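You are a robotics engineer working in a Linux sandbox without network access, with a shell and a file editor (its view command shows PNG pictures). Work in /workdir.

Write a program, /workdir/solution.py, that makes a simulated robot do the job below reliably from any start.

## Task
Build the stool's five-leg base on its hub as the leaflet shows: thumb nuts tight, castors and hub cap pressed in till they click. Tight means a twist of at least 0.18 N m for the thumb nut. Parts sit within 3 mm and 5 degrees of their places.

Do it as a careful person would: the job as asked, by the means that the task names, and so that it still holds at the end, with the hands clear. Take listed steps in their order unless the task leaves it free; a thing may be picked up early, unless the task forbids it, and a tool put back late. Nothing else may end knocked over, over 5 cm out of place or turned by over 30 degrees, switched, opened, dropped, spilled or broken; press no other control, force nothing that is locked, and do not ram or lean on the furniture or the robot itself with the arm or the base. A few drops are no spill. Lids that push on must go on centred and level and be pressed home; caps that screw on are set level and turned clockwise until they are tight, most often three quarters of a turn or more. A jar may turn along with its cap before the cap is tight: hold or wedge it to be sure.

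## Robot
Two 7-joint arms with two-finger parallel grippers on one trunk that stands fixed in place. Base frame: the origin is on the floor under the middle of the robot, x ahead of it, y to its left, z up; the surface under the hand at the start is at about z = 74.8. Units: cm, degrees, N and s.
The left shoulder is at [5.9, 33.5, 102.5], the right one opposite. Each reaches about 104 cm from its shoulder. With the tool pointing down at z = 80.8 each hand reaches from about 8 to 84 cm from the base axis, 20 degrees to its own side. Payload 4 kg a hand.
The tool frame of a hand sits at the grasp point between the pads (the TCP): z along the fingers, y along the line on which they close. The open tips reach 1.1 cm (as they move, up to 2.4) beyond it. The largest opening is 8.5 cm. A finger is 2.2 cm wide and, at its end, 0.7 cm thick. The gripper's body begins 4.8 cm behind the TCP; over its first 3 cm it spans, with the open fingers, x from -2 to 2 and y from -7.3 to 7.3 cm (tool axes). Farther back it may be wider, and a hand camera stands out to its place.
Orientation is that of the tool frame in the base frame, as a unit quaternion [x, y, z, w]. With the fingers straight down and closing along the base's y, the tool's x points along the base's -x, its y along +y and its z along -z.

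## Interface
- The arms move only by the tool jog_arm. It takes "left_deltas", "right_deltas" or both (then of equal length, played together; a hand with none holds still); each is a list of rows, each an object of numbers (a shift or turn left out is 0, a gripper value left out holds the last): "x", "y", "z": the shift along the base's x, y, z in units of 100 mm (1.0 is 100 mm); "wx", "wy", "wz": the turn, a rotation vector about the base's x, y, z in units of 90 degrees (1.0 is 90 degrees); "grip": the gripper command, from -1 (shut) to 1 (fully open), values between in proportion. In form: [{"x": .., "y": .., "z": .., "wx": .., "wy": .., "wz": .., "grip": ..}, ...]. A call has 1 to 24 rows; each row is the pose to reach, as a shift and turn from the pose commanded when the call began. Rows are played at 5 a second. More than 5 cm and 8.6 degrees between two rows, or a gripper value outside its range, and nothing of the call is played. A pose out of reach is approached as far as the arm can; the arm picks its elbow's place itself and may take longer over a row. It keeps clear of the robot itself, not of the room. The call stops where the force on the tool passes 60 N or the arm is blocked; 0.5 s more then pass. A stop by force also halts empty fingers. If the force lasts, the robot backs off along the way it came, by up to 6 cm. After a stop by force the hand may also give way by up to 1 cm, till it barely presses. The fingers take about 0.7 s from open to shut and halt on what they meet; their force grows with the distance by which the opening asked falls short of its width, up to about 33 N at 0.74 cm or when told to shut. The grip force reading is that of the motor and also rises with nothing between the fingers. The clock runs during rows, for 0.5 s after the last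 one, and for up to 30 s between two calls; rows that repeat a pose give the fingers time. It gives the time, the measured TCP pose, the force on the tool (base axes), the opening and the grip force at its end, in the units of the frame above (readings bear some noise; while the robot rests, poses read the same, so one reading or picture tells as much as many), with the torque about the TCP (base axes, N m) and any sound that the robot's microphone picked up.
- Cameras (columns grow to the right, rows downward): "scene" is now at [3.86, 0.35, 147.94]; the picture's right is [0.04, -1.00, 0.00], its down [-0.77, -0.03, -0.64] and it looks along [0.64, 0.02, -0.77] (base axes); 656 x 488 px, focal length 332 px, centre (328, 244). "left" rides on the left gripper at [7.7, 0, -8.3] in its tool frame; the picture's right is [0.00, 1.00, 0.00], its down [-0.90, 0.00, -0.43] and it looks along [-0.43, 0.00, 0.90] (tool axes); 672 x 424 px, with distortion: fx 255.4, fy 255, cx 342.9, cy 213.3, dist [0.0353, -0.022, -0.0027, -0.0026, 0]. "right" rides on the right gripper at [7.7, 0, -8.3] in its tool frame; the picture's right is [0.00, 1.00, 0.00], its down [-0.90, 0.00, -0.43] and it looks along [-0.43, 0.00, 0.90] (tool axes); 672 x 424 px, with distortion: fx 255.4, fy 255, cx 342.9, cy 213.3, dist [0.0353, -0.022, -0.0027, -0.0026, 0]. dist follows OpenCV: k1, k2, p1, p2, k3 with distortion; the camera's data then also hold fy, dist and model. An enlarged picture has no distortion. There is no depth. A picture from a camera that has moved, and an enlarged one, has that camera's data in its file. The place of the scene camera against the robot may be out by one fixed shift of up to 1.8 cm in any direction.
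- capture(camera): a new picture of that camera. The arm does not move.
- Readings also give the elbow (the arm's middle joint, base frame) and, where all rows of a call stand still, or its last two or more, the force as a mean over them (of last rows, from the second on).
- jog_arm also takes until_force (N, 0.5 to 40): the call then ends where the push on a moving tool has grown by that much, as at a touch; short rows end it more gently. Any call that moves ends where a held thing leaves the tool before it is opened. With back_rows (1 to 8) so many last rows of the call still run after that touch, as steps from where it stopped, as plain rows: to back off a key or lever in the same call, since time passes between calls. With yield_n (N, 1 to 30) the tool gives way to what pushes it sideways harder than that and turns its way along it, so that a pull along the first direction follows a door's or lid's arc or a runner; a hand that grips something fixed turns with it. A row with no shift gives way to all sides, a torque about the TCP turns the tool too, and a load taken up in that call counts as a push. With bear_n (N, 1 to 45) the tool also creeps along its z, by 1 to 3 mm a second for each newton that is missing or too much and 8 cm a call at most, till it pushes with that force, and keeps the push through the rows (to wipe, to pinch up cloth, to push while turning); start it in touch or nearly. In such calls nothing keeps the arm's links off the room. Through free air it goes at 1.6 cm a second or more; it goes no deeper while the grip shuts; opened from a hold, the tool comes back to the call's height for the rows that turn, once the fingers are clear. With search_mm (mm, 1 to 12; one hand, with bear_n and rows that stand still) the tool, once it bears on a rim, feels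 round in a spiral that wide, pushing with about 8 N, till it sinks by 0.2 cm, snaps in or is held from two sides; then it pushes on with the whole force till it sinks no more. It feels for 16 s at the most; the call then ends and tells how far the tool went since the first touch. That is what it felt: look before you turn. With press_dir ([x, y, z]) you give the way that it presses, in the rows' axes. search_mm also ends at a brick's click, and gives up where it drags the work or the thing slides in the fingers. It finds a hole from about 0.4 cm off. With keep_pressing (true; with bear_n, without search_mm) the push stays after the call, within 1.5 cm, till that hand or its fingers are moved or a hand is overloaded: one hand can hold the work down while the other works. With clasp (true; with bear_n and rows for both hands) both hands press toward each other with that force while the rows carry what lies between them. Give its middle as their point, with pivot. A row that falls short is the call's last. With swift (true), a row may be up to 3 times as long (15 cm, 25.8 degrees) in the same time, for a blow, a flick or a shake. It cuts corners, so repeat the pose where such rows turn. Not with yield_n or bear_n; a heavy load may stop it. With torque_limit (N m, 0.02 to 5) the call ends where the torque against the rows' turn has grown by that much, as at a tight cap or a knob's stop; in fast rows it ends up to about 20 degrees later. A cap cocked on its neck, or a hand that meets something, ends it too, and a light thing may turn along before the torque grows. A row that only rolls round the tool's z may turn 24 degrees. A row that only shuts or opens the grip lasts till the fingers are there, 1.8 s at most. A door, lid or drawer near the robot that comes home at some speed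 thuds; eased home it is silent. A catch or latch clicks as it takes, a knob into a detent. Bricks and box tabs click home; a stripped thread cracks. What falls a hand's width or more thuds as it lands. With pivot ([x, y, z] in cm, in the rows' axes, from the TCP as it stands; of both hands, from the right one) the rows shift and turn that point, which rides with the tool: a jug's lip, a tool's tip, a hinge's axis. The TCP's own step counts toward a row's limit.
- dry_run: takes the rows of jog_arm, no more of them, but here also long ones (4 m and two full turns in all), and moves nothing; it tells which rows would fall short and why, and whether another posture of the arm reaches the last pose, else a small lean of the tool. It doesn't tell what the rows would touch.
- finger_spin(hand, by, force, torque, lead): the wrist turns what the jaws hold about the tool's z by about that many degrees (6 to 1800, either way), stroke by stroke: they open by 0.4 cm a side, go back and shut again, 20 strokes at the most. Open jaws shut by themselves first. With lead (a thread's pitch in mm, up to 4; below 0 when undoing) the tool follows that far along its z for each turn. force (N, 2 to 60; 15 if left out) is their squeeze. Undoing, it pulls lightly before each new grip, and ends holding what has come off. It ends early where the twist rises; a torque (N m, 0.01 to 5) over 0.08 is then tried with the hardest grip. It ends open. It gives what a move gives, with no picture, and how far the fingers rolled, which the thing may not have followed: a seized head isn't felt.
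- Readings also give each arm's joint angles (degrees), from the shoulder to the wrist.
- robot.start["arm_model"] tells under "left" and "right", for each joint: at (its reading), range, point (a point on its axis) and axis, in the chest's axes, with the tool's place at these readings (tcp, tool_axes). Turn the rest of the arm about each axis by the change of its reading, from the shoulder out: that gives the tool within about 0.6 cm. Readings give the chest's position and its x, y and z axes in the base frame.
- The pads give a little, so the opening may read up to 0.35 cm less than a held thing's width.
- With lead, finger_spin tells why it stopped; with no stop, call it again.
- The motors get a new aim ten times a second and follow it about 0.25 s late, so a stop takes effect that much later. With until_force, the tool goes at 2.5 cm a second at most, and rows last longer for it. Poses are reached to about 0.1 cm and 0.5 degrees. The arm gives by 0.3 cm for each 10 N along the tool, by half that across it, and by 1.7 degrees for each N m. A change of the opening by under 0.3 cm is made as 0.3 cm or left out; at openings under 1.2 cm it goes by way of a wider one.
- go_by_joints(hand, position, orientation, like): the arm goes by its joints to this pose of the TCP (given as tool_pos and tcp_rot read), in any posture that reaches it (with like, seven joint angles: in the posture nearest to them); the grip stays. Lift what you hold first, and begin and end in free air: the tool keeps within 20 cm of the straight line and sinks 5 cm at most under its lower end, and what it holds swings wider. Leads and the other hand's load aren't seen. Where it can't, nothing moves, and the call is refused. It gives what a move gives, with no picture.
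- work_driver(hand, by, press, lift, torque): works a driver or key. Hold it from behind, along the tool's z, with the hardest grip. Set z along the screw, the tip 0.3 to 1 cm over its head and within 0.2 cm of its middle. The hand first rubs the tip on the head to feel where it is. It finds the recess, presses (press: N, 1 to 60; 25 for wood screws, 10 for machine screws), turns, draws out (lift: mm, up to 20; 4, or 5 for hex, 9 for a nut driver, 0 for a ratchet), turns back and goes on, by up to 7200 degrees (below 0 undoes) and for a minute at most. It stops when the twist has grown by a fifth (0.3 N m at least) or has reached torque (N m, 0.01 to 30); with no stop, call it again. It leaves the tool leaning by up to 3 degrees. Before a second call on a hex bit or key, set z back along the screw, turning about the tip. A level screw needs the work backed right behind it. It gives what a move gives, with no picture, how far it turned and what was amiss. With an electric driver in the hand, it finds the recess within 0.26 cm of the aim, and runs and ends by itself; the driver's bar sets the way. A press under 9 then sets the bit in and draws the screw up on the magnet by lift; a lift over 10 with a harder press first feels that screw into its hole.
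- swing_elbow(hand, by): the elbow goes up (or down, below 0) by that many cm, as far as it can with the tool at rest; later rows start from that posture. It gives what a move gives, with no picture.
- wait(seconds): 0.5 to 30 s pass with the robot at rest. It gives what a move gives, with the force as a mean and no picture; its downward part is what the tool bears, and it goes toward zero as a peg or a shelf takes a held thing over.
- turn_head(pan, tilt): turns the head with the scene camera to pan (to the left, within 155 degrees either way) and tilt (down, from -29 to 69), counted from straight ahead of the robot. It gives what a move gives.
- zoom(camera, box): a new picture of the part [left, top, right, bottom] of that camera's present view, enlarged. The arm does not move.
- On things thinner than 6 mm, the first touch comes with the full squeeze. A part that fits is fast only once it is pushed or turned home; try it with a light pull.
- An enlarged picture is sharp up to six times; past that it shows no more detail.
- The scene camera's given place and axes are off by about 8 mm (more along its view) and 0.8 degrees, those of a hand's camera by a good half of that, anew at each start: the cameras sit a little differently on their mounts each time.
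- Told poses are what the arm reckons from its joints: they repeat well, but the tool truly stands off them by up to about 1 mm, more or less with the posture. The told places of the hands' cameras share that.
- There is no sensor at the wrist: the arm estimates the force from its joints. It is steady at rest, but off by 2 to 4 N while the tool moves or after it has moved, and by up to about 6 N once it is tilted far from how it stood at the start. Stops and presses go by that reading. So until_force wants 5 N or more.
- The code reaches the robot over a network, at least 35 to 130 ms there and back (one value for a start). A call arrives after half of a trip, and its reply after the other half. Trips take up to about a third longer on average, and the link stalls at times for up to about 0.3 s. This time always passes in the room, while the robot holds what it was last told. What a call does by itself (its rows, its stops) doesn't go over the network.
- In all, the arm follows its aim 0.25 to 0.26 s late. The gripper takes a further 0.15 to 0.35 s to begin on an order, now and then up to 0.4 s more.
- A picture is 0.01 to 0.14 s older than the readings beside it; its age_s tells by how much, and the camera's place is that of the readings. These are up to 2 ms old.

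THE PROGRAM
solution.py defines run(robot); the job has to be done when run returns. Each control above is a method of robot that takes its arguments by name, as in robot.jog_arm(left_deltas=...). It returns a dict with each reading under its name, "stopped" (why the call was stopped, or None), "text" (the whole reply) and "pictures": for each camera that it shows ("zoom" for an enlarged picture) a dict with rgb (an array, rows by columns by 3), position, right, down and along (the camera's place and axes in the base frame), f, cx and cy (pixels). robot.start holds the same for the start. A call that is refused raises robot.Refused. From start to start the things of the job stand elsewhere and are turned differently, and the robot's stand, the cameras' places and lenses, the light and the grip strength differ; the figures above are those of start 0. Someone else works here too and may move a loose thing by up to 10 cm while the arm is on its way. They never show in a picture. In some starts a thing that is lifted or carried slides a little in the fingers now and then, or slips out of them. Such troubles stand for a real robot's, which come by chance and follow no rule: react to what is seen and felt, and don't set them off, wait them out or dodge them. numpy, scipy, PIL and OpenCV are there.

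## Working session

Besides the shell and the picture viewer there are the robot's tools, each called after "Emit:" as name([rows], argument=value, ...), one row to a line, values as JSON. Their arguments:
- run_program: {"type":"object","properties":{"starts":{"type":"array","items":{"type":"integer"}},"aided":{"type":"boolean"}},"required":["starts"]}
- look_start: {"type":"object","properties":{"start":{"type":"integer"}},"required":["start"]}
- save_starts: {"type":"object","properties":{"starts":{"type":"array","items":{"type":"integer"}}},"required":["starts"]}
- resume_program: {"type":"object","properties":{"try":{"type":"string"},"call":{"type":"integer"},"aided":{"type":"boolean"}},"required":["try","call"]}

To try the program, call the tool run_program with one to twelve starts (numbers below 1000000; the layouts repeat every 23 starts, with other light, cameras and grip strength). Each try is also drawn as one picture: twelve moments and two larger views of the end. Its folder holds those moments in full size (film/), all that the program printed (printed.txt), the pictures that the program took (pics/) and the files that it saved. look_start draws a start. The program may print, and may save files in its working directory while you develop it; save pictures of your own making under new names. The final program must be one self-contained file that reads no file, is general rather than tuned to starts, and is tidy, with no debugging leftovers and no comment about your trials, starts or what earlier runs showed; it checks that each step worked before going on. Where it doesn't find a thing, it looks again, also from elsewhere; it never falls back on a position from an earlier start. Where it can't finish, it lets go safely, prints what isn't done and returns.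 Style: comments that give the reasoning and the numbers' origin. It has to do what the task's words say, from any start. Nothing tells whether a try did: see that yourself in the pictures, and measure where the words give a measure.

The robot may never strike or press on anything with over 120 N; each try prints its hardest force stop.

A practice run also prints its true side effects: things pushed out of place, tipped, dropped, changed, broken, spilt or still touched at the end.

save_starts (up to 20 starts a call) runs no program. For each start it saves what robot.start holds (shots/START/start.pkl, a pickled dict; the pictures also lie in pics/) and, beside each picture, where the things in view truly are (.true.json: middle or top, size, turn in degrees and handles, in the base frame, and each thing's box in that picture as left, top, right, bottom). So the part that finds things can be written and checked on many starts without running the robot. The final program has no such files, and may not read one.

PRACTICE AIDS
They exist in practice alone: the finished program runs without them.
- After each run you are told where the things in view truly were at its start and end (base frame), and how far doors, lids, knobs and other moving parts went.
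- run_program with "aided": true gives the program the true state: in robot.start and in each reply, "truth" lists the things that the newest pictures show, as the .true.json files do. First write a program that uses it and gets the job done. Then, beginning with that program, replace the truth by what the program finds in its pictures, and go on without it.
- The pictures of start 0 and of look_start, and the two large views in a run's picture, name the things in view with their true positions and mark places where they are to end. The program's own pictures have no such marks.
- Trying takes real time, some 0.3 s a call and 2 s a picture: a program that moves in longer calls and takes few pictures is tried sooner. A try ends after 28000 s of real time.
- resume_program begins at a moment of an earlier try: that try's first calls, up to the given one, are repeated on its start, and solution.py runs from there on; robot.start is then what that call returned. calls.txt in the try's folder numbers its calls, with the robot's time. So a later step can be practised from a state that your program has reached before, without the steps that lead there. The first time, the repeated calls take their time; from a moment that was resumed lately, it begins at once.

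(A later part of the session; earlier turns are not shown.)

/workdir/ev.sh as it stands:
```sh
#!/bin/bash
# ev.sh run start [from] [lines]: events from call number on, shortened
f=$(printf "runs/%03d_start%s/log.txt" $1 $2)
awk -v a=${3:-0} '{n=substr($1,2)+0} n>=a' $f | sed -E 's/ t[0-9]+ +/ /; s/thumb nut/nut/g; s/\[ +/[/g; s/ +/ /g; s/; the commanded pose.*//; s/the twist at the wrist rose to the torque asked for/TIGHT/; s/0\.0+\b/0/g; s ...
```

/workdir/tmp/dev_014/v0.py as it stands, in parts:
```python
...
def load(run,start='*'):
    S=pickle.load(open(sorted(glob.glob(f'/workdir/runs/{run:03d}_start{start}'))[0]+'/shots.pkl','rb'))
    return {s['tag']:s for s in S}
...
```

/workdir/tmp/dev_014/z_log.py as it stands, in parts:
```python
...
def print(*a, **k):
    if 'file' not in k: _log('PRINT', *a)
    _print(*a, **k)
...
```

Emit:
run_program(starts=[2,5,9,10,11,24,29,31,30], aided=true)

```text
start 2: the program ran to its end; ended at 2383 s after 918 calls; force stops 0; side effects: none; picture: runs/015_start2/film.png
truly, at the start (base frame, cm): stool leg middle [31.6, 47.7, 75.2], turned 83.0 degrees; stool leg middle [34.0, 23.8, 75.2], turned -95.0 degrees; stool leg middle [45.4, 33.0, 75.2], turned -89.0 degrees; stool leg middle [51.7, 26.9, 75.2], turned -86.0 degrees; stool leg middle [68.1, 30.1, 75.2], turned 67.0 degrees; clamp ring middle [36.2, -38.0, 76.2], turned -70.0 degrees; thumb nut middle [34.8, -14.8, 75.2], turned 36.0 degrees; stool castor middle [41.0, -10.8, 77.4], turned -96.0 degrees; thumb nut middle [38.1, -19.8, 75.2], turned 109.0 degrees; stool castor middle [48.4, -12.1, 77.4], turned 79.0 degrees; thumb nut middle [58.4, -30.1, 76.0], turned 93.0 degrees; stool castor middle [63.8, -14.7, 76.2],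 turned 23.0 degrees; thumb nut middle [79.6, -39.8, 75.2], turned -77.0 degrees; stool castor middle [55.0, -20.8, 76.8], turned -122.0 degrees; thumb nut middle [73.3, -29.6, 75.2], turned 78.0 degrees; stool castor middle [55.9, -1.1, 77.4], turned -55.0 degrees
truly, at the end (base frame, cm): stool leg middle [35.7, -7.3, 78.8], turned -144.0 degrees; stool leg middle [35.8, 6.3, 78.8], turned 144.0 degrees; stool leg middle [56.5, -0.5, 78.8], turned 0.0 degrees; stool leg middle [48.6, 10.4, 78.8], turned 72.0 degrees; stool leg middle [48.5, -11.3, 78.8], turned -72.0 degrees; clamp ring middle [45.1, -0.5, 80.6], turned -18.0 degrees; thumb nut middle [46.6, 4.5, 81.6], turned 150.0 degrees; stool castor middle [64.6, -0.6, 81.4], turned 0.0 degrees; thumb nut middle [50.2, -0.5, 81.6], turned 15.0 degrees; stool castor middle [29.1, -12.0, 81.4], turned -145.0 degrees; thumb nut middle [46.6, -5.4, 81.6], turned -76.0 degrees; stool castor middle [29.2, 11.0, 81.4], turned 143.0 degrees; thumb nut middle [40.8, -3.5, 81.6], turned -176.0 degrees; stool castor middle [51.1, 18.1, 81.4], turned 72.0 degrees; thumb nut middle [40.8, 2.6, 81.6], turned 82.0 degrees; stool castor middle [51.0, -19.0, 81.4], turned -72.0 degrees
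the castor doesn't sit in the fingers as it should; it goes back to be taken anew
The base is built.

start 5: the program ran to its end; ended at 2307 s after 866 calls; force stops 0; side effects: none; picture: runs/015_start5/film.png
truly, at the start (base frame, cm): stool leg middle [46.9, 26.8, 75.2], turned -100.0 degrees; stool leg middle [53.5, 32.3, 75.2], turned -88.0 degrees; stool leg middle [61.6, 31.3, 75.2], turned -94.0 degrees; stool leg middle [67.6, 27.3, 75.2], turned -93.0 degrees; stool leg middle [87.5, 25.6, 75.2], turned -7.0 degrees; clamp ring middle [52.1, -39.1, 76.2], turned -69.0 degrees; thumb nut middle [67.0, -35.4, 76.0], turned 28.0 degrees; stool castor middle [44.8, -15.4, 76.5], turned 104.0 degrees; thumb nut middle [48.7, -22.1, 76.0], turned -167.0 degrees; stool castor middle [46.6, -3.5, 77.4], turned -180.0 degrees; thumb nut middle [66.2, -30.1, 76.0], turned 57.0 degrees; stool castor middle [58.9, -20.1, 76.2], turned -150.0 degrees; thumb nut middle [76.5, -16.6, 75.2], turned 117.0 degrees; stool castor middle [62.1, -8.9, 77.4], turned 68.0 degrees; thumb nut middle [68.4, -49.2, 75.2], turned -84.0 degrees; stool castor middle [82.1, -24.0, 76.2], turned 117.0 degrees
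truly, at the end (base frame, cm): stool leg middle [50.7, 6.2, 78.8], turned 144.0 degrees; stool leg middle [50.7, -7.3, 78.8], turned -144.0 degrees; stool leg middle [63.6, 10.4, 78.8], turned 72.0 degrees; stool leg middle [63.5, -11.5, 78.8], turned -72.0 degrees; stool leg middle [71.5, -0.5, 78.8], turned 0.0 degrees; clamp ring middle [60.0, -0.5, 80.6], turned -89.0 degrees; thumb nut middle [61.6, -5.4, 81.6], turned -163.0 degrees; stool castor middle [66.0, -19.2, 81.4], turned -71.0 degrees; thumb nut middle [55.8, 2.6, 81.6], turned -131.0 degrees; stool castor middle [44.1, -12.0, 81.4], turned -144.0 degrees; thumb nut middle [55.8, -3.6, 81.6], turned -29.0 degrees; stool castor middle [44.1, 11.0, 81.4], turned 144.0 degrees; thumb nut middle [65.2, -0.5, 81.6], turned -17.0 degrees; stool castor middle [66.1, 18.1, 81.4], turned 71.0 degrees; thumb nut middle [61.6, 4.4, 81.6], turned -128.0 degrees; stool castor middle [79.6, -0.6, 81.4], turned 0.0 degrees
The base is built.

start 9: the program ran to its end; ended at 2321 s after 885 calls; force stops 0; side effects: none; picture: runs/015_start9/film.png
truly, at the start (base frame, cm): stool leg middle [38.9, 22.8, 75.2], turned -84.0 degrees; stool leg middle [45.2, 28.8, 75.2], turned 89.0 degrees; stool leg middle [53.2, 30.6, 75.2], turned -96.0 degrees; stool leg middle [64.7, 37.0, 75.2], turned -62.0 degrees; stool leg middle [74.4, 29.2, 75.2], turned 84.0 degrees; clamp ring middle [46.2, -38.0, 76.2], turned -70.0 degrees; thumb nut middle [84.2, -32.7, 75.2], turned -9.0 degrees; stool castor middle [44.4, -23.7, 78.1], turned -41.0 degrees; thumb nut middle [75.6, -18.0, 75.2], turned -25.0 degrees; stool castor middle [64.7, -10.6, 77.4], turned 87.0 degrees; thumb nut middle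 [67.3, -17.9, 75.2], turned 111.0 degrees; stool castor middle [79.5, -46.4, 76.2], turned 38.0 degrees; thumb nut middle [60.6, -28.3, 76.0], turned -98.0 degrees; stool castor middle [54.6, -9.1, 77.4], turned 52.0 degrees; thumb nut middle [68.7, -39.2, 76.0], turned 141.0 degrees; stool castor middle [66.3, -1.2, 77.4], turned 51.0 degrees
truly, at the end (base frame, cm): stool leg middle [45.7, -7.2, 78.8], turned -144.0 degrees; stool leg middle [45.7, 6.3, 78.8], turned 144.0 degrees; stool leg middle [58.6, 10.4, 78.8], turned 72.0 degrees; stool leg middle [66.5, -0.5, 78.8], turned 0.0 degrees; stool leg middle [58.6, -11.5, 78.8], turned -72.0 degrees; clamp ring middle [55.0, -0.4, 80.6], turned -19.0 degrees; thumb nut middle [56.6, 4.5, 81.6], turned -98.0 degrees; stool castor middle [61.0, -19.2, 81.4], turned -72.0 degrees; thumb nut middle [50.8, 2.6, 81.6], turned 106.0 degrees; stool castor middle [39.1, -11.9, 81.4], turned -144.0 degrees; thumb nut middle [56.6, -5.4, 81.6], turned -52.0 degrees; stool castor middle [74.6, -0.5, 81.4], turned 0.0 degrees; thumb nut middle [50.8, -3.5, 81.6], turned 19.0 degrees; stool castor middle [61.1, 18.1, 81.4], turned 72.0 degrees; thumb nut middle [60.2, -0.5, 81.6], turned 28.0 degrees; stool castor middle [39.1, 11.0, 81.4], turned 144.0 degrees
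a part slipped out of the fingers
The base is built.

start 10: the program ran to its end; ended at 1818 s after 778 calls; force stops 0; side effects: none; picture: runs/015_start10/film.png
truly, at the start (base frame, cm): stool leg middle [43.3, 27.9, 75.2], turned -90.0 degrees; stool leg middle [50.2, 33.9, 75.2], turned -102.0 degrees; stool leg middle [54.6, 19.3, 75.2], turned -3.0 degrees; stool leg middle [62.6, 32.2, 75.2], turned 73.0 degrees; stool leg middle [82.7, 39.7, 75.2], turned 8.0 degrees; clamp ring middle [51.6, -35.9, 76.2], turned -64.0 degrees; thumb nut middle [47.7, -15.7, 75.2], turned 152.0 degrees; stool castor middle [49.7, 7.5, 77.4], turned 104.0 degrees; thumb nut middle [70.5, -14.1, 75.2], turned 107.0 degrees; stool castor middle [67.2, -37.4, 77.0], turned 34.0 degrees; thumb nut middle [81.4, -22.3, 75.2], turned -88.0 degrees; stool castor middle [58.5, -9.2, 77.4], turned 53.0 degrees; thumb nut middle [86.2, -35.5, 75.2], turned 37.0 degrees; stool castor middle [48.9, -1.9, 77.4], turned -152.0 degrees; thumb nut middle [67.3, -28.9, 76.0], turned 160.0 degrees; stool castor middle [67.6, -20.9, 76.9], turned -116.0 degrees
truly, at the end (base frame, cm): stool leg middle [50.8, 6.2, 78.8], turned 144.0 degrees; stool leg middle [50.8, -7.3, 78.8], turned -144.0 degrees; stool leg middle [63.6, 10.4, 78.8], turned 72.0 degrees; stool leg middle [71.5, -0.4, 78.8], turned 0.0 degrees; stool leg middle [63.5, -11.3, 78.8], turned -72.0 degrees; clamp ring middle [60.1, -0.5, 80.6], turned -18.0 degrees; thumb nut middle [74.7, -14.8, 75.2], turned -83.0 degrees; stool castor middle [68.6, 23.8, 76.2], turned -180.0 degrees; thumb nut middle [55.8, -3.5, 81.6], turned -6.0 degrees; stool castor middle [67.2, -37.4, 77.0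], turned 34.0 degrees; thumb nut middle [55.8, 2.6, 81.6], turned -79.0 degrees; stool castor middle [74.9, 48.2, 76.2], turned -34.0 degrees; thumb nut middle [61.6, 4.5, 81.6], turned -14.0 degrees; stool castor middle [59.8, -25.0, 78.6], turned -179.0 degrees; thumb nut middle [61.6, -5.4, 81.6], turned -11.0 degrees; stool castor middle [73.7, -51.2, 76.2], turned 180.0 degrees
a part slipped out of the fingers
a part slipped out of the fingers
there is no way to go on with the thumb nut
there is no way to go on with the thumb nut
there is no way to go on with the thumb nut
there is no way to go on with the thumb nut
there is no way to go on with the thumb nut
there is no way to go on with the thumb nut
there is no way to go on with the thumb nut
there is no way to go on with the thumb nut
there is no way to go on with the thumb nut
there is no way to go on with the thumb nut
there is no way to go on with the thumb nut

start 11: the program ran to its end; ended at 2360 s after 859 calls; force stops 0; side effects: none; picture: runs/015_start11/film.png
truly, at the start (base frame, cm): stool leg middle [45.0, 24.3, 75.2], turned -100.0 degrees; stool leg middle [53.3, 40.5, 75.2], turned -104.0 degrees; stool leg middle [60.3, 30.3, 75.2], turned -92.0 degrees; stool leg middle [78.6, 19.6, 75.2], turned -79.0 degrees; stool leg middle [67.7, 28.6, 75.2], turned -98.0 degrees; clamp ring middle [51.6, -37.1, 76.2], turned -71.0 degrees; thumb nut middle [76.3, -30.4, 76.0], turned -41.0 degrees; stool castor middle [63.7, -11.1, 77.4], turned -153.0 degrees; thumb nut middle [82.0, -49.5, 75.2], turned 54.0 degrees; stool castor middle [44.3, -6.7, 77.4], turned 122.0 degrees; thumb nut middle [47.5, -18.8, 75.2], turned -80.0 degrees; stool castor middle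 [77.3, -5.5, 76.2], turned 83.0 degrees; thumb nut middle [70.4, -33.8, 76.0], turned -139.0 degrees; stool castor middle [66.4, -20.9, 76.9], turned -128.0 degrees; thumb nut middle [68.0, -40.4, 76.0], turned 123.0 degrees; stool castor middle [69.3, 2.7, 77.4], turned -19.0 degrees
truly, at the end (base frame, cm): stool leg middle [50.8, 6.2, 78.8], turned 144.0 degrees; stool leg middle [50.8, -7.3, 78.8], turned -144.0 degrees; stool leg middle [63.6, 10.4, 78.8], turned 72.0 degrees; stool leg middle [71.5, -0.6, 78.8], turned 0.0 degrees; stool leg middle [63.6, -11.4, 78.8], turned -72.0 degrees; clamp ring middle [60.1, -0.6, 80.6], turned -90.0 degrees; thumb nut middle [61.6, 4.4, 81.6], turned -128.0 degrees; stool castor middle [44.3, -12.0, 81.4], turned -144.0 degrees; thumb nut middle [65.2, -0.5, 81.6], turned 50.0 degrees; stool castor middle [44.2, 11.0, 81.4], turned 143.0 degrees; thumb nut middle [55.8, -3.6, 81.6], turned 136.0 degrees; stool castor middle [79.6, -0.5, 81.4], turned 0.0 degrees; thumb nut middle [61.6, -5.4, 81.6], turned 139.0 degrees; stool castor middle [66.1, 18.1, 81.4], turned 71.0 degrees; thumb nut middle [55.8, 2.6, 81.6], turned 102.0 degrees; stool castor middle [66.0, -19.2, 81.4], turned -73.0 degrees
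The base is built.

start 24: the program ran to its end; ended at 2205 s after 807 calls; force stops 0; side effects: none; picture: runs/015_start24/film.png
truly, at the start (base frame, cm): stool leg middle [36.2, 25.6, 75.2], turned 51.0 degrees; stool leg middle [39.8, 10.2, 75.2], turned -160.0 degrees; stool leg middle [47.9, 27.2, 75.2], turned -77.0 degrees; stool leg middle [66.0, 8.0, 75.2], turned 106.0 degrees; stool leg middle [63.6, 24.9, 75.2], turned 17.0 degrees; clamp ring middle [44.9, -43.4, 76.2], turned -63.0 degrees; thumb nut middle [68.1, -47.1, 76.0], turned 22.0 degrees; stool castor middle [41.2, -3.2, 77.4], turned -58.0 degrees; thumb nut middle [43.9, -21.3, 75.2], turned 49.0 degrees; stool castor middle [69.7, -7.7, 77.0], turned 138.0 degrees; thumb nut middle [55.3, -59.3, 75.2], turned -46.0 degrees; stool castor middle [46.4, -14.8, 77.4], turned -165.0 degrees; thumb nut middle [58.9, -49.0, 76.0], turned 99.0 degrees; stool castor middle [56.2, 2.5, 77.4], turned -119.0 degrees; thumb nut middle [38.7, -26.9, 76.0], turned -121.0 degrees; stool castor middle [59.6, -8.8, 77.4], turned -153.0 degrees
truly, at the end (base frame, cm): stool leg middle [40.7, 1.3, 78.8], turned 144.0 degrees; stool leg middle [53.5, -16.3, 78.8], turned -72.0 degrees; stool leg middle [40.7, -12.3, 78.8], turned -144.0 degrees; stool leg middle [53.5, 5.4, 78.8], turned 72.0 degrees; stool leg middle [61.5, -5.5, 78.8], turned 0.0 degrees; clamp ring middle [50.0, -5.5, 80.6], turned -18.0 degrees; thumb nut middle [55.2, -5.5, 81.6], turned -90.0 degrees; stool castor middle [69.6, -5.5, 81.4], turned 0.0 degrees; thumb nut middle [45.8, -8.5, 81.6], turned 171.0 degrees; stool castor middle [56.0, 13.1, 81.4], turned 72.0 degrees; thumb nut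 middle [51.6, -0.5, 81.6], turned -79.0 degrees; stool castor middle [56.0, -24.0, 81.4], turned -72.0 degrees; thumb nut middle [45.8, -2.4, 81.6], turned 122.0 degrees; stool castor middle [34.2, -17.1, 81.4], turned -144.0 degrees; thumb nut middle [51.6, -10.4, 81.6], turned 70.0 degrees; stool castor middle [34.1, 6.1, 81.4], turned 144.0 degrees
The base is built.

start 29: the program ran to its end; ended at 2298 s after 889 calls; force stops 0; side effects: none; picture: runs/015_start29/film.png
truly, at the start (base frame, cm): stool leg middle [31.3, 25.7, 75.2], turned -91.0 degrees; stool leg middle [38.3, 31.8, 75.2], turned -77.0 degrees; stool leg middle [45.2, 34.6, 75.2], turned -93.0 degrees; stool leg middle [59.1, 32.3, 75.2], turned 102.0 degrees; stool leg middle [61.9, 13.6, 75.2], turned -105.0 degrees; clamp ring middle [36.9, -38.6, 76.2], turned -69.0 degrees; thumb nut middle [61.0, -18.1, 75.2], turned 68.0 degrees; stool castor middle [54.6, -11.5, 77.4], turned 76.0 degrees; thumb nut middle [67.4, -23.0, 75.2], turned -162.0 degrees; stool castor middle [29.1, -16.4, 76.2], turned -45.0 degrees; thumb nut middle [64.9, -9.4, 75.2], turned -79.0 degrees; stool castor middle [51.9, -49.7, 76.2], turned 155.0 degrees; thumb nut middle [80.1, -24.5, 75.2], turned 16.0 degrees; stool castor middle [43.4, -12.3, 77.4], turned 111.0 degrees; thumb nut middle [79.6, -31.4, 75.2], turned -123.0 degrees; stool castor middle [42.2, -20.2, 76.2], turned -134.0 degrees
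truly, at the end (base frame, cm): stool leg middle [35.7, 6.3, 78.8], turned 144.0 degrees; stool leg middle [56.5, -0.4, 78.8], turned 0.0 degrees; stool leg middle [48.6, 10.4, 78.8], turned 72.0 degrees; stool leg middle [48.5, -11.4, 78.8], turned -72.0 degrees; stool leg middle [35.7, -7.2, 78.8], turned -144.0 degrees; clamp ring middle [44.9, -0.5, 80.6], turned -18.0 degrees; thumb nut middle [46.6, -5.4, 81.6], turned -25.0 degrees; stool castor middle [29.1, 11.1, 81.4], turned 144.0 degrees; thumb nut middle [40.8, -3.5, 81.6], turned 81.0 degrees; stool castor middle [29.2, -12.0, 81.4], turned -145.0 degrees; thumb nut middle [50.2, -0.5, 81.6], turned -117.0 degrees; stool castor middle [51.1, 18.1, 81.4], turned 72.0 degrees; thumb nut middle [40.8, 2.6, 81.6], turned -121.0 degrees; stool castor middle [64.6, -0.4, 81.4], turned 1.0 degrees; thumb nut middle [46.6, 4.5, 81.6], turned 92.0 degrees; stool castor middle [51.0, -19.1, 81.4], turned -72.0 degrees
the left camera's pictures of the hub don't agree
a part slipped out of the fingers
The base is built.

start 31: the program ran to its end; ended at 2299 s after 895 calls; force stops 0; side effects: none; picture: runs/015_start31/film.png
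truly, at the start (base frame, cm): stool leg middle [37.2, 29.9, 75.2], turned -85.0 degrees; stool leg middle [44.1, 36.0, 75.2], turned -93.0 degrees; stool leg middle [55.0, 37.2, 75.2], turned -86.0 degrees; stool leg middle [62.6, 37.2, 75.2], turned -87.0 degrees; stool leg middle [64.4, 21.1, 75.2], turned 23.0 degrees; clamp ring middle [41.3, -35.2, 76.2], turned -65.0 degrees; thumb nut middle [43.5, -53.4, 75.2], turned -93.0 degrees; stool castor middle [49.2, -14.1, 77.4], turned -59.0 degrees; thumb nut middle [37.6, -16.7, 75.2], turned 84.0 degrees; stool castor middle [66.9, -12.4, 76.8], turned 57.0 degrees; thumb nut middle [62.8, -31.3, 76.0], turned -127.0 degrees; stool castor middle [41.2, -4.2, 77.4], turned 14.0 degrees; thumb nut middle [54.4, -50.0, 75.2], turned 100.0 degrees; stool castor middle [55.9, -30.6, 77.0], turned -176.0 degrees; thumb nut middle [73.0, -0.7, 75.2], turned 115.0 degrees; stool castor middle [61.6, 0.3, 77.4], turned -73.0 degrees
truly, at the end (base frame, cm): stool leg middle [40.7, -7.2, 78.8], turned -144.0 degrees; stool leg middle [40.7, 6.2, 78.8], turned 144.0 degrees; stool leg middle [61.5, -0.5, 78.8], turned 0.0 degrees; stool leg middle [53.5, -11.3, 78.8], turned -72.0 degrees; stool leg middle [53.6, 10.4, 78.8], turned 72.0 degrees; clamp ring middle [50.0, -0.5, 80.6], turned -18.0 degrees; thumb nut middle [55.2, -0.5, 81.6], turned -55.0 degrees; stool castor middle [56.0, -19.0, 81.4], turned -73.0 degrees; thumb nut middle [51.6, 4.5, 81.6], turned 55.0 degrees; stool castor middle [69.6, -0.5, 81.4], turned 1.0 degrees; thumb nut middle [51.6, -5.4, 81.6], turned -103.0 degrees; stool castor middle [34.2, 11.0, 81.4], turned 144.0 degrees; thumb nut middle [45.8, -3.5, 81.6], turned -155.0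 degrees; stool castor middle [34.2, -11.9, 81.4], turned -144.0 degrees; thumb nut middle [45.8, 2.6, 81.6], turned 118.0 degrees; stool castor middle [56.1, 18.1, 81.4], turned 72.0 degrees
there is no way to go on with the castor
The base is built.

start 30: the program ran to its end; ended at 2523 s after 1024 calls; force stops 0; side effects: none; picture: runs/015_start30/film.png
truly, at the start (base frame, cm): stool leg middle [44.6, 33.7, 75.2], turned 76.0 degrees; stool leg middle [51.7, 51.0, 75.2], turned -89.0 degrees; stool leg middle [57.0, 47.9, 75.2], turned -91.0 degrees; stool leg middle [65.7, 52.3, 75.2], turned -114.0 degrees; stool leg middle [78.4, 54.6, 75.2], turned -128.0 degrees; clamp ring middle [51.9, -21.2, 76.2], turned -72.0 degrees; thumb nut middle [66.7, -33.4, 75.2], turned 166.0 degrees; stool castor middle [69.8, 9.3, 77.4], turned -30.0 degrees; thumb nut middle [73.7, -36.3, 75.2], turned -157.0 degrees; stool castor middle [43.5, 14.2, 77.3], turned -136.0 degrees; thumb nut middle [45.0, -1.0, 75.2], turned -75.0 degrees; stool castor middle [75.5, -15.2, 77.0], turned 124.0 degrees; thumb nut middle [63.9, -27.2, 76.0], turned 123.0 degrees; stool castor middle [68.6, 23.9, 77.4], turned 167.0 degrees; thumb nut middle [71.6, -0.5, 75.2], turned -118.0 degrees; stool castor middle [79.4, -4.0, 76.4], turned 21.0 degrees
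truly, at the end (base frame, cm): stool leg middle [50.7, 21.3, 78.8], turned 144.0 degrees; stool leg middle [63.6, 3.6, 78.8], turned -72.0 degrees; stool leg middle [50.7, 7.8, 78.8], turned -144.0 degrees; stool leg middle [63.6, 25.5, 78.8], turned 72.0 degrees; stool leg middle [71.5, 14.5, 78.8], turned 0.0 degrees; clamp ring middle [60.1, 14.6, 80.6], turned -90.0 degrees; thumb nut middle [65.2, 14.5, 81.6], turned 11.0 degrees; stool castor middle [44.2, 3.0, 81.4], turned -144.0 degrees; thumb nut middle [55.8, 17.6, 81.6], turned 50.0 degrees; stool castor middle [79.6, 14.6, 81.4], turned 0.0 degrees; thumb nut middle [55.8, 11.5, 81.6], turned 122.0 degrees; stool castor middle [66.1, -4.1, 81.4], turned -72.0 degrees; thumb nut middle [61.6, 9.6, 81.6], turned 44.0 degrees; stool castor middle [44.2, 26.0, 81.4], turned 144.0 degrees; thumb nut middle [61.6, 19.5, 81.6], turned -38.0 degrees; stool castor middle [66.1, 33.2, 81.4], turned 73.0 degrees
a part slipped out of the fingers
The base is built.
```

```bash
cd /workdir && cat tmp/o2.txt | cut -c1-120; n=$(grep -n -m1 "no way" runs/015_start10/log.txt | cut -d: -f1); grep -n "slipped" runs/015_start10/log.txt; sed -n "$((n-22)),$((n+3))p" runs/015_start10/log.txt | sed -E 's/ t[0-9]+ +/ /; s/thumb nut/nut/g; s/\[ +/[/g; s/ +/ /g' | cut -c1-200
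```

```text
100 37 moves 53s
101 20 moves 26s
    STUCK thumb nut hub [63.  0. 78.]
102 39 moves 57s
103 34 moves 122s
104 36 moves 177s
    STUCK castor hub [62.  8. 78.]
105 57 moves 408s
106 50 moves 348s
107 42 moves 115s
    leg       l [50. 10.]/90->[57. 26.] - c15.8 sp0.8 w2.4 lean 0/45 t1.9
108 36 moves 67s
    STUCK thumb nut hub [62.  7. 78.]
109 70 moves 176s
    thumb nut l [51.  2.]/62->[44. -7.] - c18.3 sp0.6 w2.6 lean 26/46 t2.5
    thumb nut r [ 56. -27.]/180->[ 54. -30.] - c17.7 sp0.6 w2.6 lean 0/45 t2.7
    STUCK thumb nut hub [56. 11. 78.]
110 32 moves 45s
111 17 moves 15s
    STUCK thumb nut hub [49. -4. 78.]
112 39 moves 85s
    castor    r [ 77. -26.]/47->[ 71. -29.] - c15.4 sp2.0 w4.4 lean 13/58 t0.7
113 37 moves 53s
114 18 moves 9s
    STUCK thumb nut hub [60. -5. 78.]
115 52 moves 71s
116 40 moves 63s
    thumb nut r [42. -5.]/180->[ 46. -20.] - c15.6 sp0.8 w2.6 lean 0/45 t2.5 DROP
117 38 moves 47s
118 18 moves 16s
    STUCK thumb nut hub [63. 14. 78.]
119 31 moves 43s
    STUCK castor hub [64.  9. 78.]
120 37 moves 53s
121 39 moves 96s
122 32 moves 57s
123 16 moves 20s
    STUCK thumb nut hub [59. -7. 78.]
124 38 moves 79s
125 37 moves 57s
126 30 moves 61s
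127 24 moves 66s
    STUCK thumb nut hub [48. -3. 78.]
128 40 moves 93s
129 34 moves 86s
26:#148 t273 PRINT a part slipped out of the fingers
59:#269 t471 PRINT a part slipped out of the fingers
#612 between True e0.79 [-0.05 -0.01 0.01] 0.6 true[-0.09 0.12 -0.03]/180
#618 in hand [-0.05 -0.05 -0.02 -0.06 0.13 -0.03] goal [0. 0. 0.] true[-0.06 0.13 -0.05]/135
#621 lower True [0.01 -0.02 0.04 -0.09 -0.01 -0.11] F [-2.1, 1.3, 4.7]
#625 refresh 0s new nut[73.7 -15.1 75.2]/180 e0.85; gone nut[73.8 -16.2 75.8]
#625 inspect right nut[73.7 -15.1 75.2]/180 e0.85 -> free[74. -17. 77.] c14.9 w2.6+2.0 lean 0/45
#631 TRANSFER right nut[73.8 -15.1 75.2]/180 e0.79 -> free[74. -17. 77.] c13.4 w2.6+2.0 lean 0/45
#636 between True e0.79 [-0.01 -0.01 0.01] 0.4 true[-0.06 0.07 -0.03]/180
#642 in hand [-0.02 -0.01 0. 0.02 -0.3 -0. ] goal [0. 0. 0.] true[-0.06 0.1 -0.08]/134
#645 lower True [-0. -0.02 -0.01 -0.06 -0.1 -0.32] F [-0.1, 2.4, 1.0]
#649 refresh 0s new nut[74. -14.3 75.2]/180 e0.85; gone nut[73.8 -16.2 75.8]
#649 inspect right nut[74. -14.3 75.2]/180 e0.85 -> free[74. -17. 77.] c14.8 w2.6+2.0 lean 0/45
#654 TRANSFER right nut[74.1 -14.4 75.2]/180 e0.77 -> free[74. -17. 77.] c13.3 w2.6+2.0 lean 0/45
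#660 between True e0.75 [-0.04 0.06 0. ] 0.8 true[-0.06 0.1 -0.03]/180
#666 in hand [-0.08 -0.08 -0.01 -0.04 -0.19 -0.02] goal [0. 0. 0.] true[-0.05 0.13 -0.08]/135
#669 lower True [-0. 0.05 0.04 -0.01 0.26 0.24] F [-2.0, 2.2, 4.6]
#673 refresh 0s new nut[73.9 -15.7 75.2]/180 e0.90; gone nut[73.8 -16.2 75.8]
#673 inspect right nut[73.9 -15.7 75.2]/180 e0.90 -> free[73. -17. 77.] c14.6 w2.6+2.0 lean 0/45
#679 TRANSFER right nut[73.9 -15.7 75.2]/180 e0.79 -> free[73. -17. 77.] c13.1 w2.6+2.0 lean 0/45
#685 between True e0.79 [-0.02 0.01 -0.01] 0.4 true[0.01 0.09 -0.03]/180
#691 in hand [-0.02 -0.02 0.09 0.02 -0.22 0.01] goal [0. 0. 0.] true[0. -0.01 -0.11]/136
#694 lower True [-0.02 0.01 -0.02 -0.24 0.15 -0.25] F [-1.0, 1.4, 6.1]
#698 refresh 0s new nut[74.8 -14.9 75.2]/180 e0.90; gone nut[73.8 -16.2 75.8]
#698 PRINT there is no way to go on with the nut
#699 look everywhere; missing []
#708 table 20 ['hub[61.5 -0.5 77.8]/0 e0.14', 'kit[61.7 -33.4 75.7]/0 e0.36', 'leaflet[87. 9.3 87.3]/0 e0.48']
#708 PRINT there is no way to go on with the nut
```

```bash
cd /workdir && for f in runs/01[2-5]_start*/log.txt; do grep -n "slipped out" $f | cut -d: -f1 | while read n; do echo "${f:5:12} $(head -$n $f | grep TRANSFER | tail -1 | cut -d' ' -f4- | sed -E 's/ +/ /g' | cut -c1-75) => $(tail -n +$n $f | grep -m2 -o "new [^;]*" | tr '\n' ' ' | sed -E 's/ +/ /g')"; done; done; grep -B3 -A6 "don't agree" runs/015_start29/log.txt | cut -c1-200;  grep -B8 -A6 "no way" runs/015_start31/log.txt | cut -c1-200;  grep -B6 -A6 "doesn't sit" runs/015_start2/log.txt | cut -c1-200
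```

```text
012_start0/l left leg[40.7 11.1 78.8]/0 e0.88 -> hub[46. 7. 78.] c-1.4 w3.0+2.0 lean 0/0 => new leg[41.4 11.5 78.4]/137 e0.80 new leg[37.6 12. 78.6]/27 e0.46 
012_start0/l left leg[53.5 15.3 78.8]/0 e0.82 -> hub[52. 9. 78.] c-1.4 w3.0+2.0 lean 0/0 => new leg[40.7 11.2 80. ]/15 e0.97 new leg[54.8 17.3 78.7]/12 e0.92 new leg[40.2 11.3 78.6]/8 e0.48 
012_start0/l right leg[40.7 11.2 78.8]/0 e0.83 -> hub[46. 7. 78.] c-1.4 w3.0+2.0 lean 0/ => new leg[39.1 12.3 79.7]/17 e0.97 new leg[56.4 17.8 76.6]/10 e0.76 new leg[39.3 10.2 78. ]/162 e0.79 
012_start0/l right leg[40.7 11.1 78.8]/0 e0.81 -> hub[46. 7. 78.] c-1.4 w3.0+2.0 lean 0/ => new leg[39.3 10.2 78. ]/162 e0.79 new leg[61.8 5.9 78.5]/17 e0.94 
012_start0/l left leg[61.5 4.3 78.8]/0 e0.82 -> hub[55. 4. 78.] c-1.4 w3.0+2.0 lean 0/0 => new leg[61.8 5.9 78.5]/17 e0.94 
013_start0/l right castor[ 59.4 -21.8 78.8]/0 e0.74 -> leg[ 56. -14. 83.] c-1.4 w4.4+2.0 => new castor[ 55. -33. 77.2]/90 e0.45 new castor[59.7 39.4 75.5]/48 e0.42 
013_start0/l left castor[59.7 39.3 75.5]/47 e0.78 -> leg[56. 23. 83.] c0.4 w4.4+2.0 lean => new castor[60.1 35.7 75.5]/47 e0.38 new castor[65.1 37.9 77.1]/70 e0.35 
013_start1/l right thumb nut[55.4 -5.6 82.1]/0 e0.75 -> hub[55. -6. 80.] c-1.5 w2.6+2.0  => 
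013_start2/l right castor[ 68.5 -36.1 76.2]/90 e0.83 -> kit[ 63. -25. 80.] c3.3 w4.8+1.3 => new hub cap[ 56.3 -38. 77.2]/91 e0.86 
013_start3/l right thumb nut[51.9 -0.5 82. ]/0 e0.78 -> hub[52. -0. 80.] c-1.5 w2.6+2.0  => new thumb nut[55.8 -0.5 76.4]/0 e0.39 new thumb nut[ 69.4 -30.2 76. ]/0 e0.76 
013_start3/l right thumb nut[51.7 -0.5 81.6]/0 e0.76 -> hub[52. -0. 80.] c-1.5 w2.6+2.0  => new thumb nut[55.7 -0.5 76.4]/0 e0.38 new thumb nut[ 65.3 -32.1 76.1]/89 e0.87 
013_start6/l right thumb nut[ 60.9 -18.2 75.3]/0 e0.76 -> hub[46. -6. 80.] c-1.3 w2.6+2. => new thumb nut[50.5 -6.1 76.5]/0 e0.41 new thumb nut[ 65.9 -21.9 75.3]/0 e0.80 
013_start6/l right thumb nut[40.8 -3.8 82.1]/0 e0.77 -> hub[41. -4. 80.] c-1.5 w2.6+2.0  => new thumb nut[50.5 -6.2 76.5]/0 e0.39 
013_start6/l left thumb nut[40.7 -3.6 81.7]/0 e0.76 -> hub[41. -4. 80.] c-1.5 w2.6+2.0 l => 
013_start8/l right thumb nut[51.7 -5.5 81.6]/0 e0.77 -> hub[52. -5. 80.] c-1.3 w2.6+2.0  => new thumb nut[55.6 -6. 76.4]/0 e0.40 new thumb nut[ 53.1 -35.8 76.4]/180 e0.80 
013_start8/l right thumb nut[51.7 -5.5 81.6]/0 e0.75 -> hub[46. -4. 80.] c-1.3 w2.6+2.0  => new thumb nut[55.6 -6. 76.4]/0 e0.39 new thumb nut[51.6 -5.5 81.6]/0 e0.83 
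013_start8/l right thumb nut[51.7 -5.5 81.6]/0 e0.77 -> hub[46. 2. 80.] c-1.2 w2.6+2.0 l => new thumb nut[55.6 -6. 76.4]/0 e0.39 new thumb nut[ 53.1 -35.6 76. ]/180 e0.89 
013_start9/l left leg[45.3 22.8 75.3]/0 e0.92 -> hub[51. -3. 78.] c-1.2 w3.0+2.0 lean 0/ => new leg[46.7 14.6 76.5]/0 e0.38 new thumb nut[60.9 -5.8 76.5]/0 e0.39 
013_start9/l right thumb nut[50.9 -3.5 82.1]/0 e0.80 -> hub[51. -3. 80.] c-1.5 w2.6+2.0  => new thumb nut[60.9 -5.8 76.5]/0 e0.40 new thumb nut[56.6 -5.4 81.7]/0 e0.86 
013_start9/l left thumb nut[50.7 -3.6 82.1]/0 e0.79 -> hub[51. -3. 80.] c-1.5 w2.6+2.0 l => new thumb nut[56.6 -5.4 81.7]/0 e0.86 new thumb nut[60.9 -5.8 76.5]/0 e0.38 
013_start9/l left thumb nut[50.9 -3.5 82.1]/0 e0.77 -> hub[51. -3. 80.] c-1.5 w2.6+2.0 l => new thumb nut[60.9 -5.8 76.5]/0 e0.38 new thumb nut[56.6 -5.4 81.7]/0 e0.84 
013_start9/l left thumb nut[50.7 -3.5 81.7]/0 e0.73 -> hub[51. -3. 80.] c-1.5 w2.6+2.0 l => 
014_start3/l right hub cap[ 58.3 -43.7 74.9]/0 e0.87 -> hub[50. 4. 81.] c-1.0 w4.7+2.0 l => new hub cap[ 55.6 -25.7 75.7]/0 e0.44 new hub cap[ 56.1 -25.3 76. ]/8 e0.81 
015_start10/ right thumb nut[ 47.7 -15.8 75.2]/180 e0.76 -> free[ 44. -18. 77.] c12.2 w2 => new thumb nut[ 50.1 -19.6 75.2]/180 e0.45 new thumb nut[ 57.5 -18.9 75.2]/180 e0.89 
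015_start10/ left castor[58.6 -9.2 77.4]/90 e0.81 -> free[73. 47. 76.] c7.7 w4.3+2.0 lea => new castor[75. 48.6 76.2]/90 e0.43 new thumb nut[ 74. -15.8 75.2]/180 e0.90 
015_start29/ right castor[ 66.2 -49. 76.1]/90 e0.72 -> kit[ 63. -24. 80.] c4.6 w4.8+2.0  => new castor[ 79.9 -45.2 76.1]/90 e0.42 
015_start30/ right thumb nut[ 66.2 -18.7 76. ]/0 e0.80 -> free[44. -4. 74.] c-0.2 w2.6+2 => new thumb nut[ 59.6 -14.7 76.2]/87 e0.43 new thumb nut[ 66.7 -33.4 75.2]/0 e0.88 
015_start9/l left leg[45.2 28.9 75.2]/0 e0.92 -> hub[51. 3. 78.] c-1.2 w3.0+2.0 lean 0/0 => new leg[43.7 15.3 80. ]/73 e0.33 new leg[46.8 13.8 76.4]/0 e0.77 
#12 t14    refresh 9s 
#12 t14 table 20 ['hub[43.9 -2.1 78.3]/0 e0.09', 'kit[ 44.5 -33.8  76.1]/0 e0.27', 'leaflet[77.   1.4 87.7]/0 e0.31']
#35 t68 PRINT the left camera's pictures of the hub don't agree
#45 t80    refresh 8s 
#45 t80 table 20 ['hub[44.5 -0.3 77.6]/0 e0.26', 'kit[ 44.7 -33.5  75.5]/0 e0.34', 'leaflet[77.5  2.  87.1]/0 e0.45']
#68 t133 calibrated left [-0.68  0.02  0.35 -0.15  0.02 -0.12] [0. 0. 0.] [44.9  -0.42 77.58 -0.   -0.   -0.14]
#93 t182 calibrated right [-0.75  0.11  0.82  0.23 -0.25  0.2 ] [-0.06  0.13  0.03] [44.9  -0.42 77.58 -0.   -0.   -0.14]
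#93 t182    refresh 9s 
#93 t182 table 20 ['hub[46.4 -0.4 77.8]/0 e0.26', 'kit[ 46.5 -33.5  75.6]/0 e0.30', 'leaflet[79.5  1.7 87.2]/0 e0.40']
#756 t2089    lower True [-0.02  0.05  0.07 -0.09 -0.26 -0.02] F [-4.3, -1.5, 2.8]
#760 t2093    refresh 0s new castor[69.  15.7 76.8]/128 e0.76; gone castor[68.8 13.8 77.2]
#760 t2093 inspect left castor[69.  15.7 76.8]/128 e0.76 -> free[69. 13. 79.] c16.4 w4.4+2.0 lean 53/52
#768 t2111 TRANSFER left castor[69.  15.7 76.8]/128 e0.83 -> free[69. 13. 79.] c14.2 w4.4+2.0 lean 53/52
#774 t2118    between True e0.85 [-0.02  0.05  0.1 ] 0.4 true[-0.08  0.07 -0.08]/128
#780 t2129    in hand [-0.05  0.06 -0.09 -0.09 -0.48 -0.25] goal [0. 0. 0.] true[-0.15 -0.04 -0.12]/23
#783 t2133    lower True [ 0.01 -0.07  0.1   0.3  -0.08  0.36] F [-3.3, -1.5, -0.8]
#787 t2137    refresh 1s new castor[70.5  1.  77.3]/147 e0.35; gone castor[68.8 13.8 77.9]
#787 t2137 PRINT there is no way to go on with the castor
#788 t2139 look everywhere; missing []
#797 t2146    refresh 1s new castor[70.2  2.7 76.9]/123 e0.37; gone castor[70.5  1.  77.3]
#797 t2146 table 20 ['hub[51.6 -0.6 77.8]/0 e0.23', 'kit[ 51.8 -33.4  75.6]/0 e0.41', 'leaflet[84.9  0.4 87.2]/0 e0.42']
#797 t2146 inspect left castor[70.2  2.7 76.9]/123 e0.37 -> free[69. 13. 78.] c16.8 w4.4+2.0 lean 48/57
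#803 t2156 TRANSFER left castor[70.3  2.6 76.9]/124 e0.79 -> free[69. 13. 78.] c16.3 w4.4+0.8 lean 49/56
#810 t2165    between True e0.82 [-0.04  0.04  0.1 ] 0.4 true[-0.11  0.19  0.12]/124
#619 t1889 inspect right castor[ 71.4 -46.2  76.2]/90 e0.79 -> kit[ 45. -26.  80.] c3.5 w4.8+2.0 lean 45/45
#620 t1889    short row 6, 7, 8, 9 (row 6: joint 4, 7 at its end (1 is at the shoulder); short by 2.4 cm and 98.0 degrees; another posture of the arm reaches the last pose)
#621 t1889    short row 6 (row 6: joint 4, 7 at its end (1 is at the shoulder); short by 2.4 cm and 98.0 degrees; another posture of the arm reaches the last pose)
#621 t1889 inspect right castor[ 58.8 -38.8  77. ]/90 e0.75 -> kit[ 45. -26.  80.] c3.8 w4.8+2.0 lean 45/45
#626 t1901 TRANSFER right castor[ 58.9 -38.7  77. ]/90 e0.83 -> kit[ 45. -26.  80.] c2.3 w4.8+2.0 lean 45/45
#632 t1912    between True e0.85 [-0.06 -0.07  0.14] 0.1 true[-0.21  0.05  0.  ]/90
#638 t1926 PRINT the castor doesn't sit in the fingers as it should; it goes back to be taken anew
#642 t1936    in hand [-1.02 -0.07  0.92 -2.34  1.81 -0.53] goal [0. 0. 0.] true[-0.05 -0.05 -0.13]/90
#645 t1940    lower True [ 0.03  0.17  0.    0.15 -0.24  0.33] F [-0.6, 0.2, 1.9]
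#649 t1943 TRANSFER right castor[ 59.  -38.8  77. ]/90 e0.82 -> kit[ 38. -26.  80.] c2.3 w4.8+2.0 lean 45/45
#656 t1956    between True e0.83 [-0.02 -0.03  0.14] 0.2 true[-0.11  0.05  0.  ]/90
#662 t1969    in hand [-0.06 -0.01 -0.01 -0.16  0.48 -0.55] goal [-0.1  -0.07  0.01] true[ 0.13  0.15 -0.05]/0
#665 t1975    lower True [-0.08  0.08 -0.04  0.26  0.3   0.18] F [0.8, 0.4, 6.6]
```

```bash
cd /workdir && python - <<'E'
import json,glob
for s in range(12):
    f=glob.glob(f'shots/{s}/**/*scene*.true.json',recursive=True)
    if not f: print(s,'none',glob.glob(f'shots/{s}/*')); continue
    tr=json.load(open(f[0]))
    while isinstance(tr,dict): tr=tr.get('things') or tr.get('scene')
    print(s,[(t['name'][-6:],t['centre'],t['tilt']) for t in tr if t['tilt']>3 and not ('castor' in t['name'] and 88<=t['tilt']<=92)], [t['name'] for t in tr if 'cap' in t['name']])
E
./ev.sh 15 10 120 75 170 | grep -v -E "between|lower True|in hand"
```

```text
0 [('castor', [48.6, -15.0, 76.4], 71), ('castor', [56.6, -19.3, 78.1], 4), ('mb nut', [60.1, -43.9, 75.1], 65)] []
1 [('p ring', [44.9, -43.4, 76.2], 7), ('castor', [69.7, -7.7, 77.0], 99)] []
2 [('castor', [55.0, -20.8, 76.8], 98)] []
3 [('castor', [34.8, -15.6, 76.8], 98)] []
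4 [('mb nut', [53.4, -9.9, 75.3], 90)] []
5 [('castor', [44.8, -15.4, 76.5], 80)] []
6 [] []
7 [('castor', [43.5, 14.2, 77.3], 106), ('castor', [79.4, -4.0, 76.4], 77)] []
8 [('castor', [66.9, -12.4, 76.8], 128)] []
9 [('castor', [44.4, -23.7, 78.1], 5)] []
10 [('mb nut', [47.7, -15.7, 75.2], 180), ('castor', [67.6, -20.9, 76.9], 98)] []
11 [('castor', [66.4, -20.9, 76.9], 100)] []
#134 inspect right nut[47.7 -15.8 75.2]/180 e0.45 -> free[44. -18. 77.] c13.7 w2.6+2.0 lean 0/45
#139 TRANSFER right nut[47.7 -15.8 75.2]/180 e0.76 -> free[44. -18. 77.] c12.2 w2.6+2.0 lean 0/45
#148 stopped stopped in row 15 (right hand): the held thing left the tool
#148 PRINT a part slipped out of the fingers
#149 look everywhere; missing []
#159 refresh 2s new nut[50.1 -19.6 75.2]/180 e0.45; gone nut[47.7 -15.8 75.2]
#159 table 20 ['hub[61.5 -0.5 77.8]/0 e0.14', 'kit[61.7 -33.4 75.7]/0 e0.36', 'leaflet[87. 9.3 87.3]/0 e0.48']
#159 inspect right nut[50.1 -19.6 75.2]/180 e0.45 -> free[43. -18. 77.] c16.3 w2.6+0.8 lean 0/45
#165 TRANSFER right nut[50.2 -19.6 75.2]/180 e0.81 -> free[43. -18. 77.] c14.0 w2.6+0.8 lean 0/45
#166 short row 11 (row 11: joint 7 at its end (1 is at the shoulder); short by 1.0 cm and 51.0 degrees; another posture of the arm reaches the last pose)
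#167 TRANSFER right nut[50.2 -19.6 75.2]/180 e0.81 -> free[43. -18. 77.] c14.1 w2.6+0.8 lean 0/45
#174 take False 3.39
#174 inspect right nut[50.2 -19.6 75.2]/180 e0.81 -> free[43. -18. 77.] c15.6 w2.6+0.8 lean 0/45
#175 short row 7, 8, 9, 10, 11, 12 (row 7: joint 7 at its end (1 is at the shoulder); short by 0.4 cm and 26.0 degrees; another posture of the arm reaches the last pose)
#176 inspect right nut[50.2 -19.6 75.2]/180 e0.81 -> free[44. -20 77.] c15.6 w2.6+0.8 lean 0/45
#181 refresh 0s new nut[57.5 -18.9 75.2]/180 e0.89; gone nut[50.2 -19.6 75.2]
#181 inspect right castor[48.8 -2.1 77.4]/90 e0.43 -> kit[60 -25. 80.] c4.7 w4.8+1.3 lean 45/45
#186 TRANSFER right castor[49. -2.2 77.4]/90 e0.69 -> kit[60 -25. 80.] c3.6 w4.8+1.3 lean 45/45
#205 inspect right castor[67.6 -20.8 76.7]/97 e0.78 -> free[74. -50 76.] c8.1 w4.3+2.0 lean 7/15
#210 TRANSFER right castor[67.5 -21. 76.8]/97 e0.83 -> free[74. -50 76.] c6.6 w4.3+2.0 lean 7/15
#228 inspect left castor[49.9 7.3 77.4]/90 e0.59 -> free[67. 24. 76.] c9.5 w4.3+2.0 lean 0/0
#236 TRANSFER left castor[49.8 7.4 77.4]/90 e0.78 -> free[69. 25. 76.] c6.9 w4.3+2.0 lean 0/0
#254 inspect left castor[58.8 -9.6 77.4]/89 e0.71 -> free[73. 47. 76.] c9.3 w4.3+2.0 lean 15/15
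#259 TRANSFER left castor[58.6 -9.2 77.4]/90 e0.81 -> free[73. 47. 76.] c7.7 w4.3+2.0 lean 15/15
#269 stopped stopped in row 15 (left hand): the held thing left the tool
#269 PRINT a part slipped out of the fingers
#270 look everywhere; missing []
#278 refresh 2s new castor[75. 48.6 76.2]/90 e0.43; gone castor[58.6 -9.2 77.4]
#278 table 20 ['hub[61.5 -0.5 77.8]/0 e0.14', 'kit[61.7 -33.4 75.7]/0 e0.36', 'leaflet[87. 9.3 87.3]/0 e0.48']
#278 inspect left leg[54.6 19.2 75.2]/0 e0.82 -> hub[62. 4. 78.] c1.0 w3.0+2.0 lean 0/0
#284 TRANSFER left leg[54.6 19.3 75.2]/0 e0.83 -> hub[62. 4. 78.] c-1.3 w3.0+2.0 lean 0/0
#303 sits True e0.87 [0.03 -0.04 0.09] 0.4 true[0.02 0.04 -0.03]/0
#303 inspect left leg[43.2 27.8 75.2]/0 e0.48 -> hub[56. 3. 78.] c0.3 w3.0+2.0 lean 0/0
#308 TRANSFER left leg[43.3 27.8 75.2]/0 e0.90 -> hub[56. 3. 78.] c-1.2 w3.0+2.0 lean 0/0
#327 sits True e0.79 [0.05 0 0.05] 0.3 true[0.03 0.03 -0.03]/0
#327 inspect left leg[62.7 32.1 75.2]/0 e0.68 -> hub[56. -4. 78.] c0.4 w3.0+2.0 lean 0/0
#332 TRANSFER left leg[62.7 32.2 75.2]/0 e0.89 -> hub[56. -4. 78.] c-1.1 w3.0+2.0 lean 0/0
#333 short row 10, 11 (row 10: joint 7 at its end (1 is at the shoulder); short by 1.3 cm and 61.0 degrees; another posture of the arm reaches the last pose)
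#334 TRANSFER left leg[62.7 32.2 75.2]/0 e0.89 -> hub[65. -1. 78.] c-0.4 w3.0+2.0 lean 15/15
#353 sits True e0.88 [0.04 0.03 0.05] 0.4 true[0.03 0.11 -0.03]/0
#353 inspect left leg[50.2 33.9 75.2]/0 e0.79 -> hub[56. -4. 78.] c0.4 w3.0+2.0 lean 0/0
#358 TRANSFER left leg[50.2 33.8 75.2]/0 e0.90 -> hub[56. -4. 78.] c-1.1 w3.0+2.0 lean 0/0
#377 sits True e0.79 [0.01 -0.03 0.07] 0.3 true[0 -0.03 -0.03]/0
#377 inspect left leg[82.9 40 75.2]/0 e0.45 -> hub[62. -5. 78.] c1.4 w3.0+2.0 lean 15/15
#382 TRANSFER left leg[82.7 39.6 75.2]/0 e0.92 -> hub[62. -5. 78.] c-0.2 w3.0+2.0 lean 15/15
```

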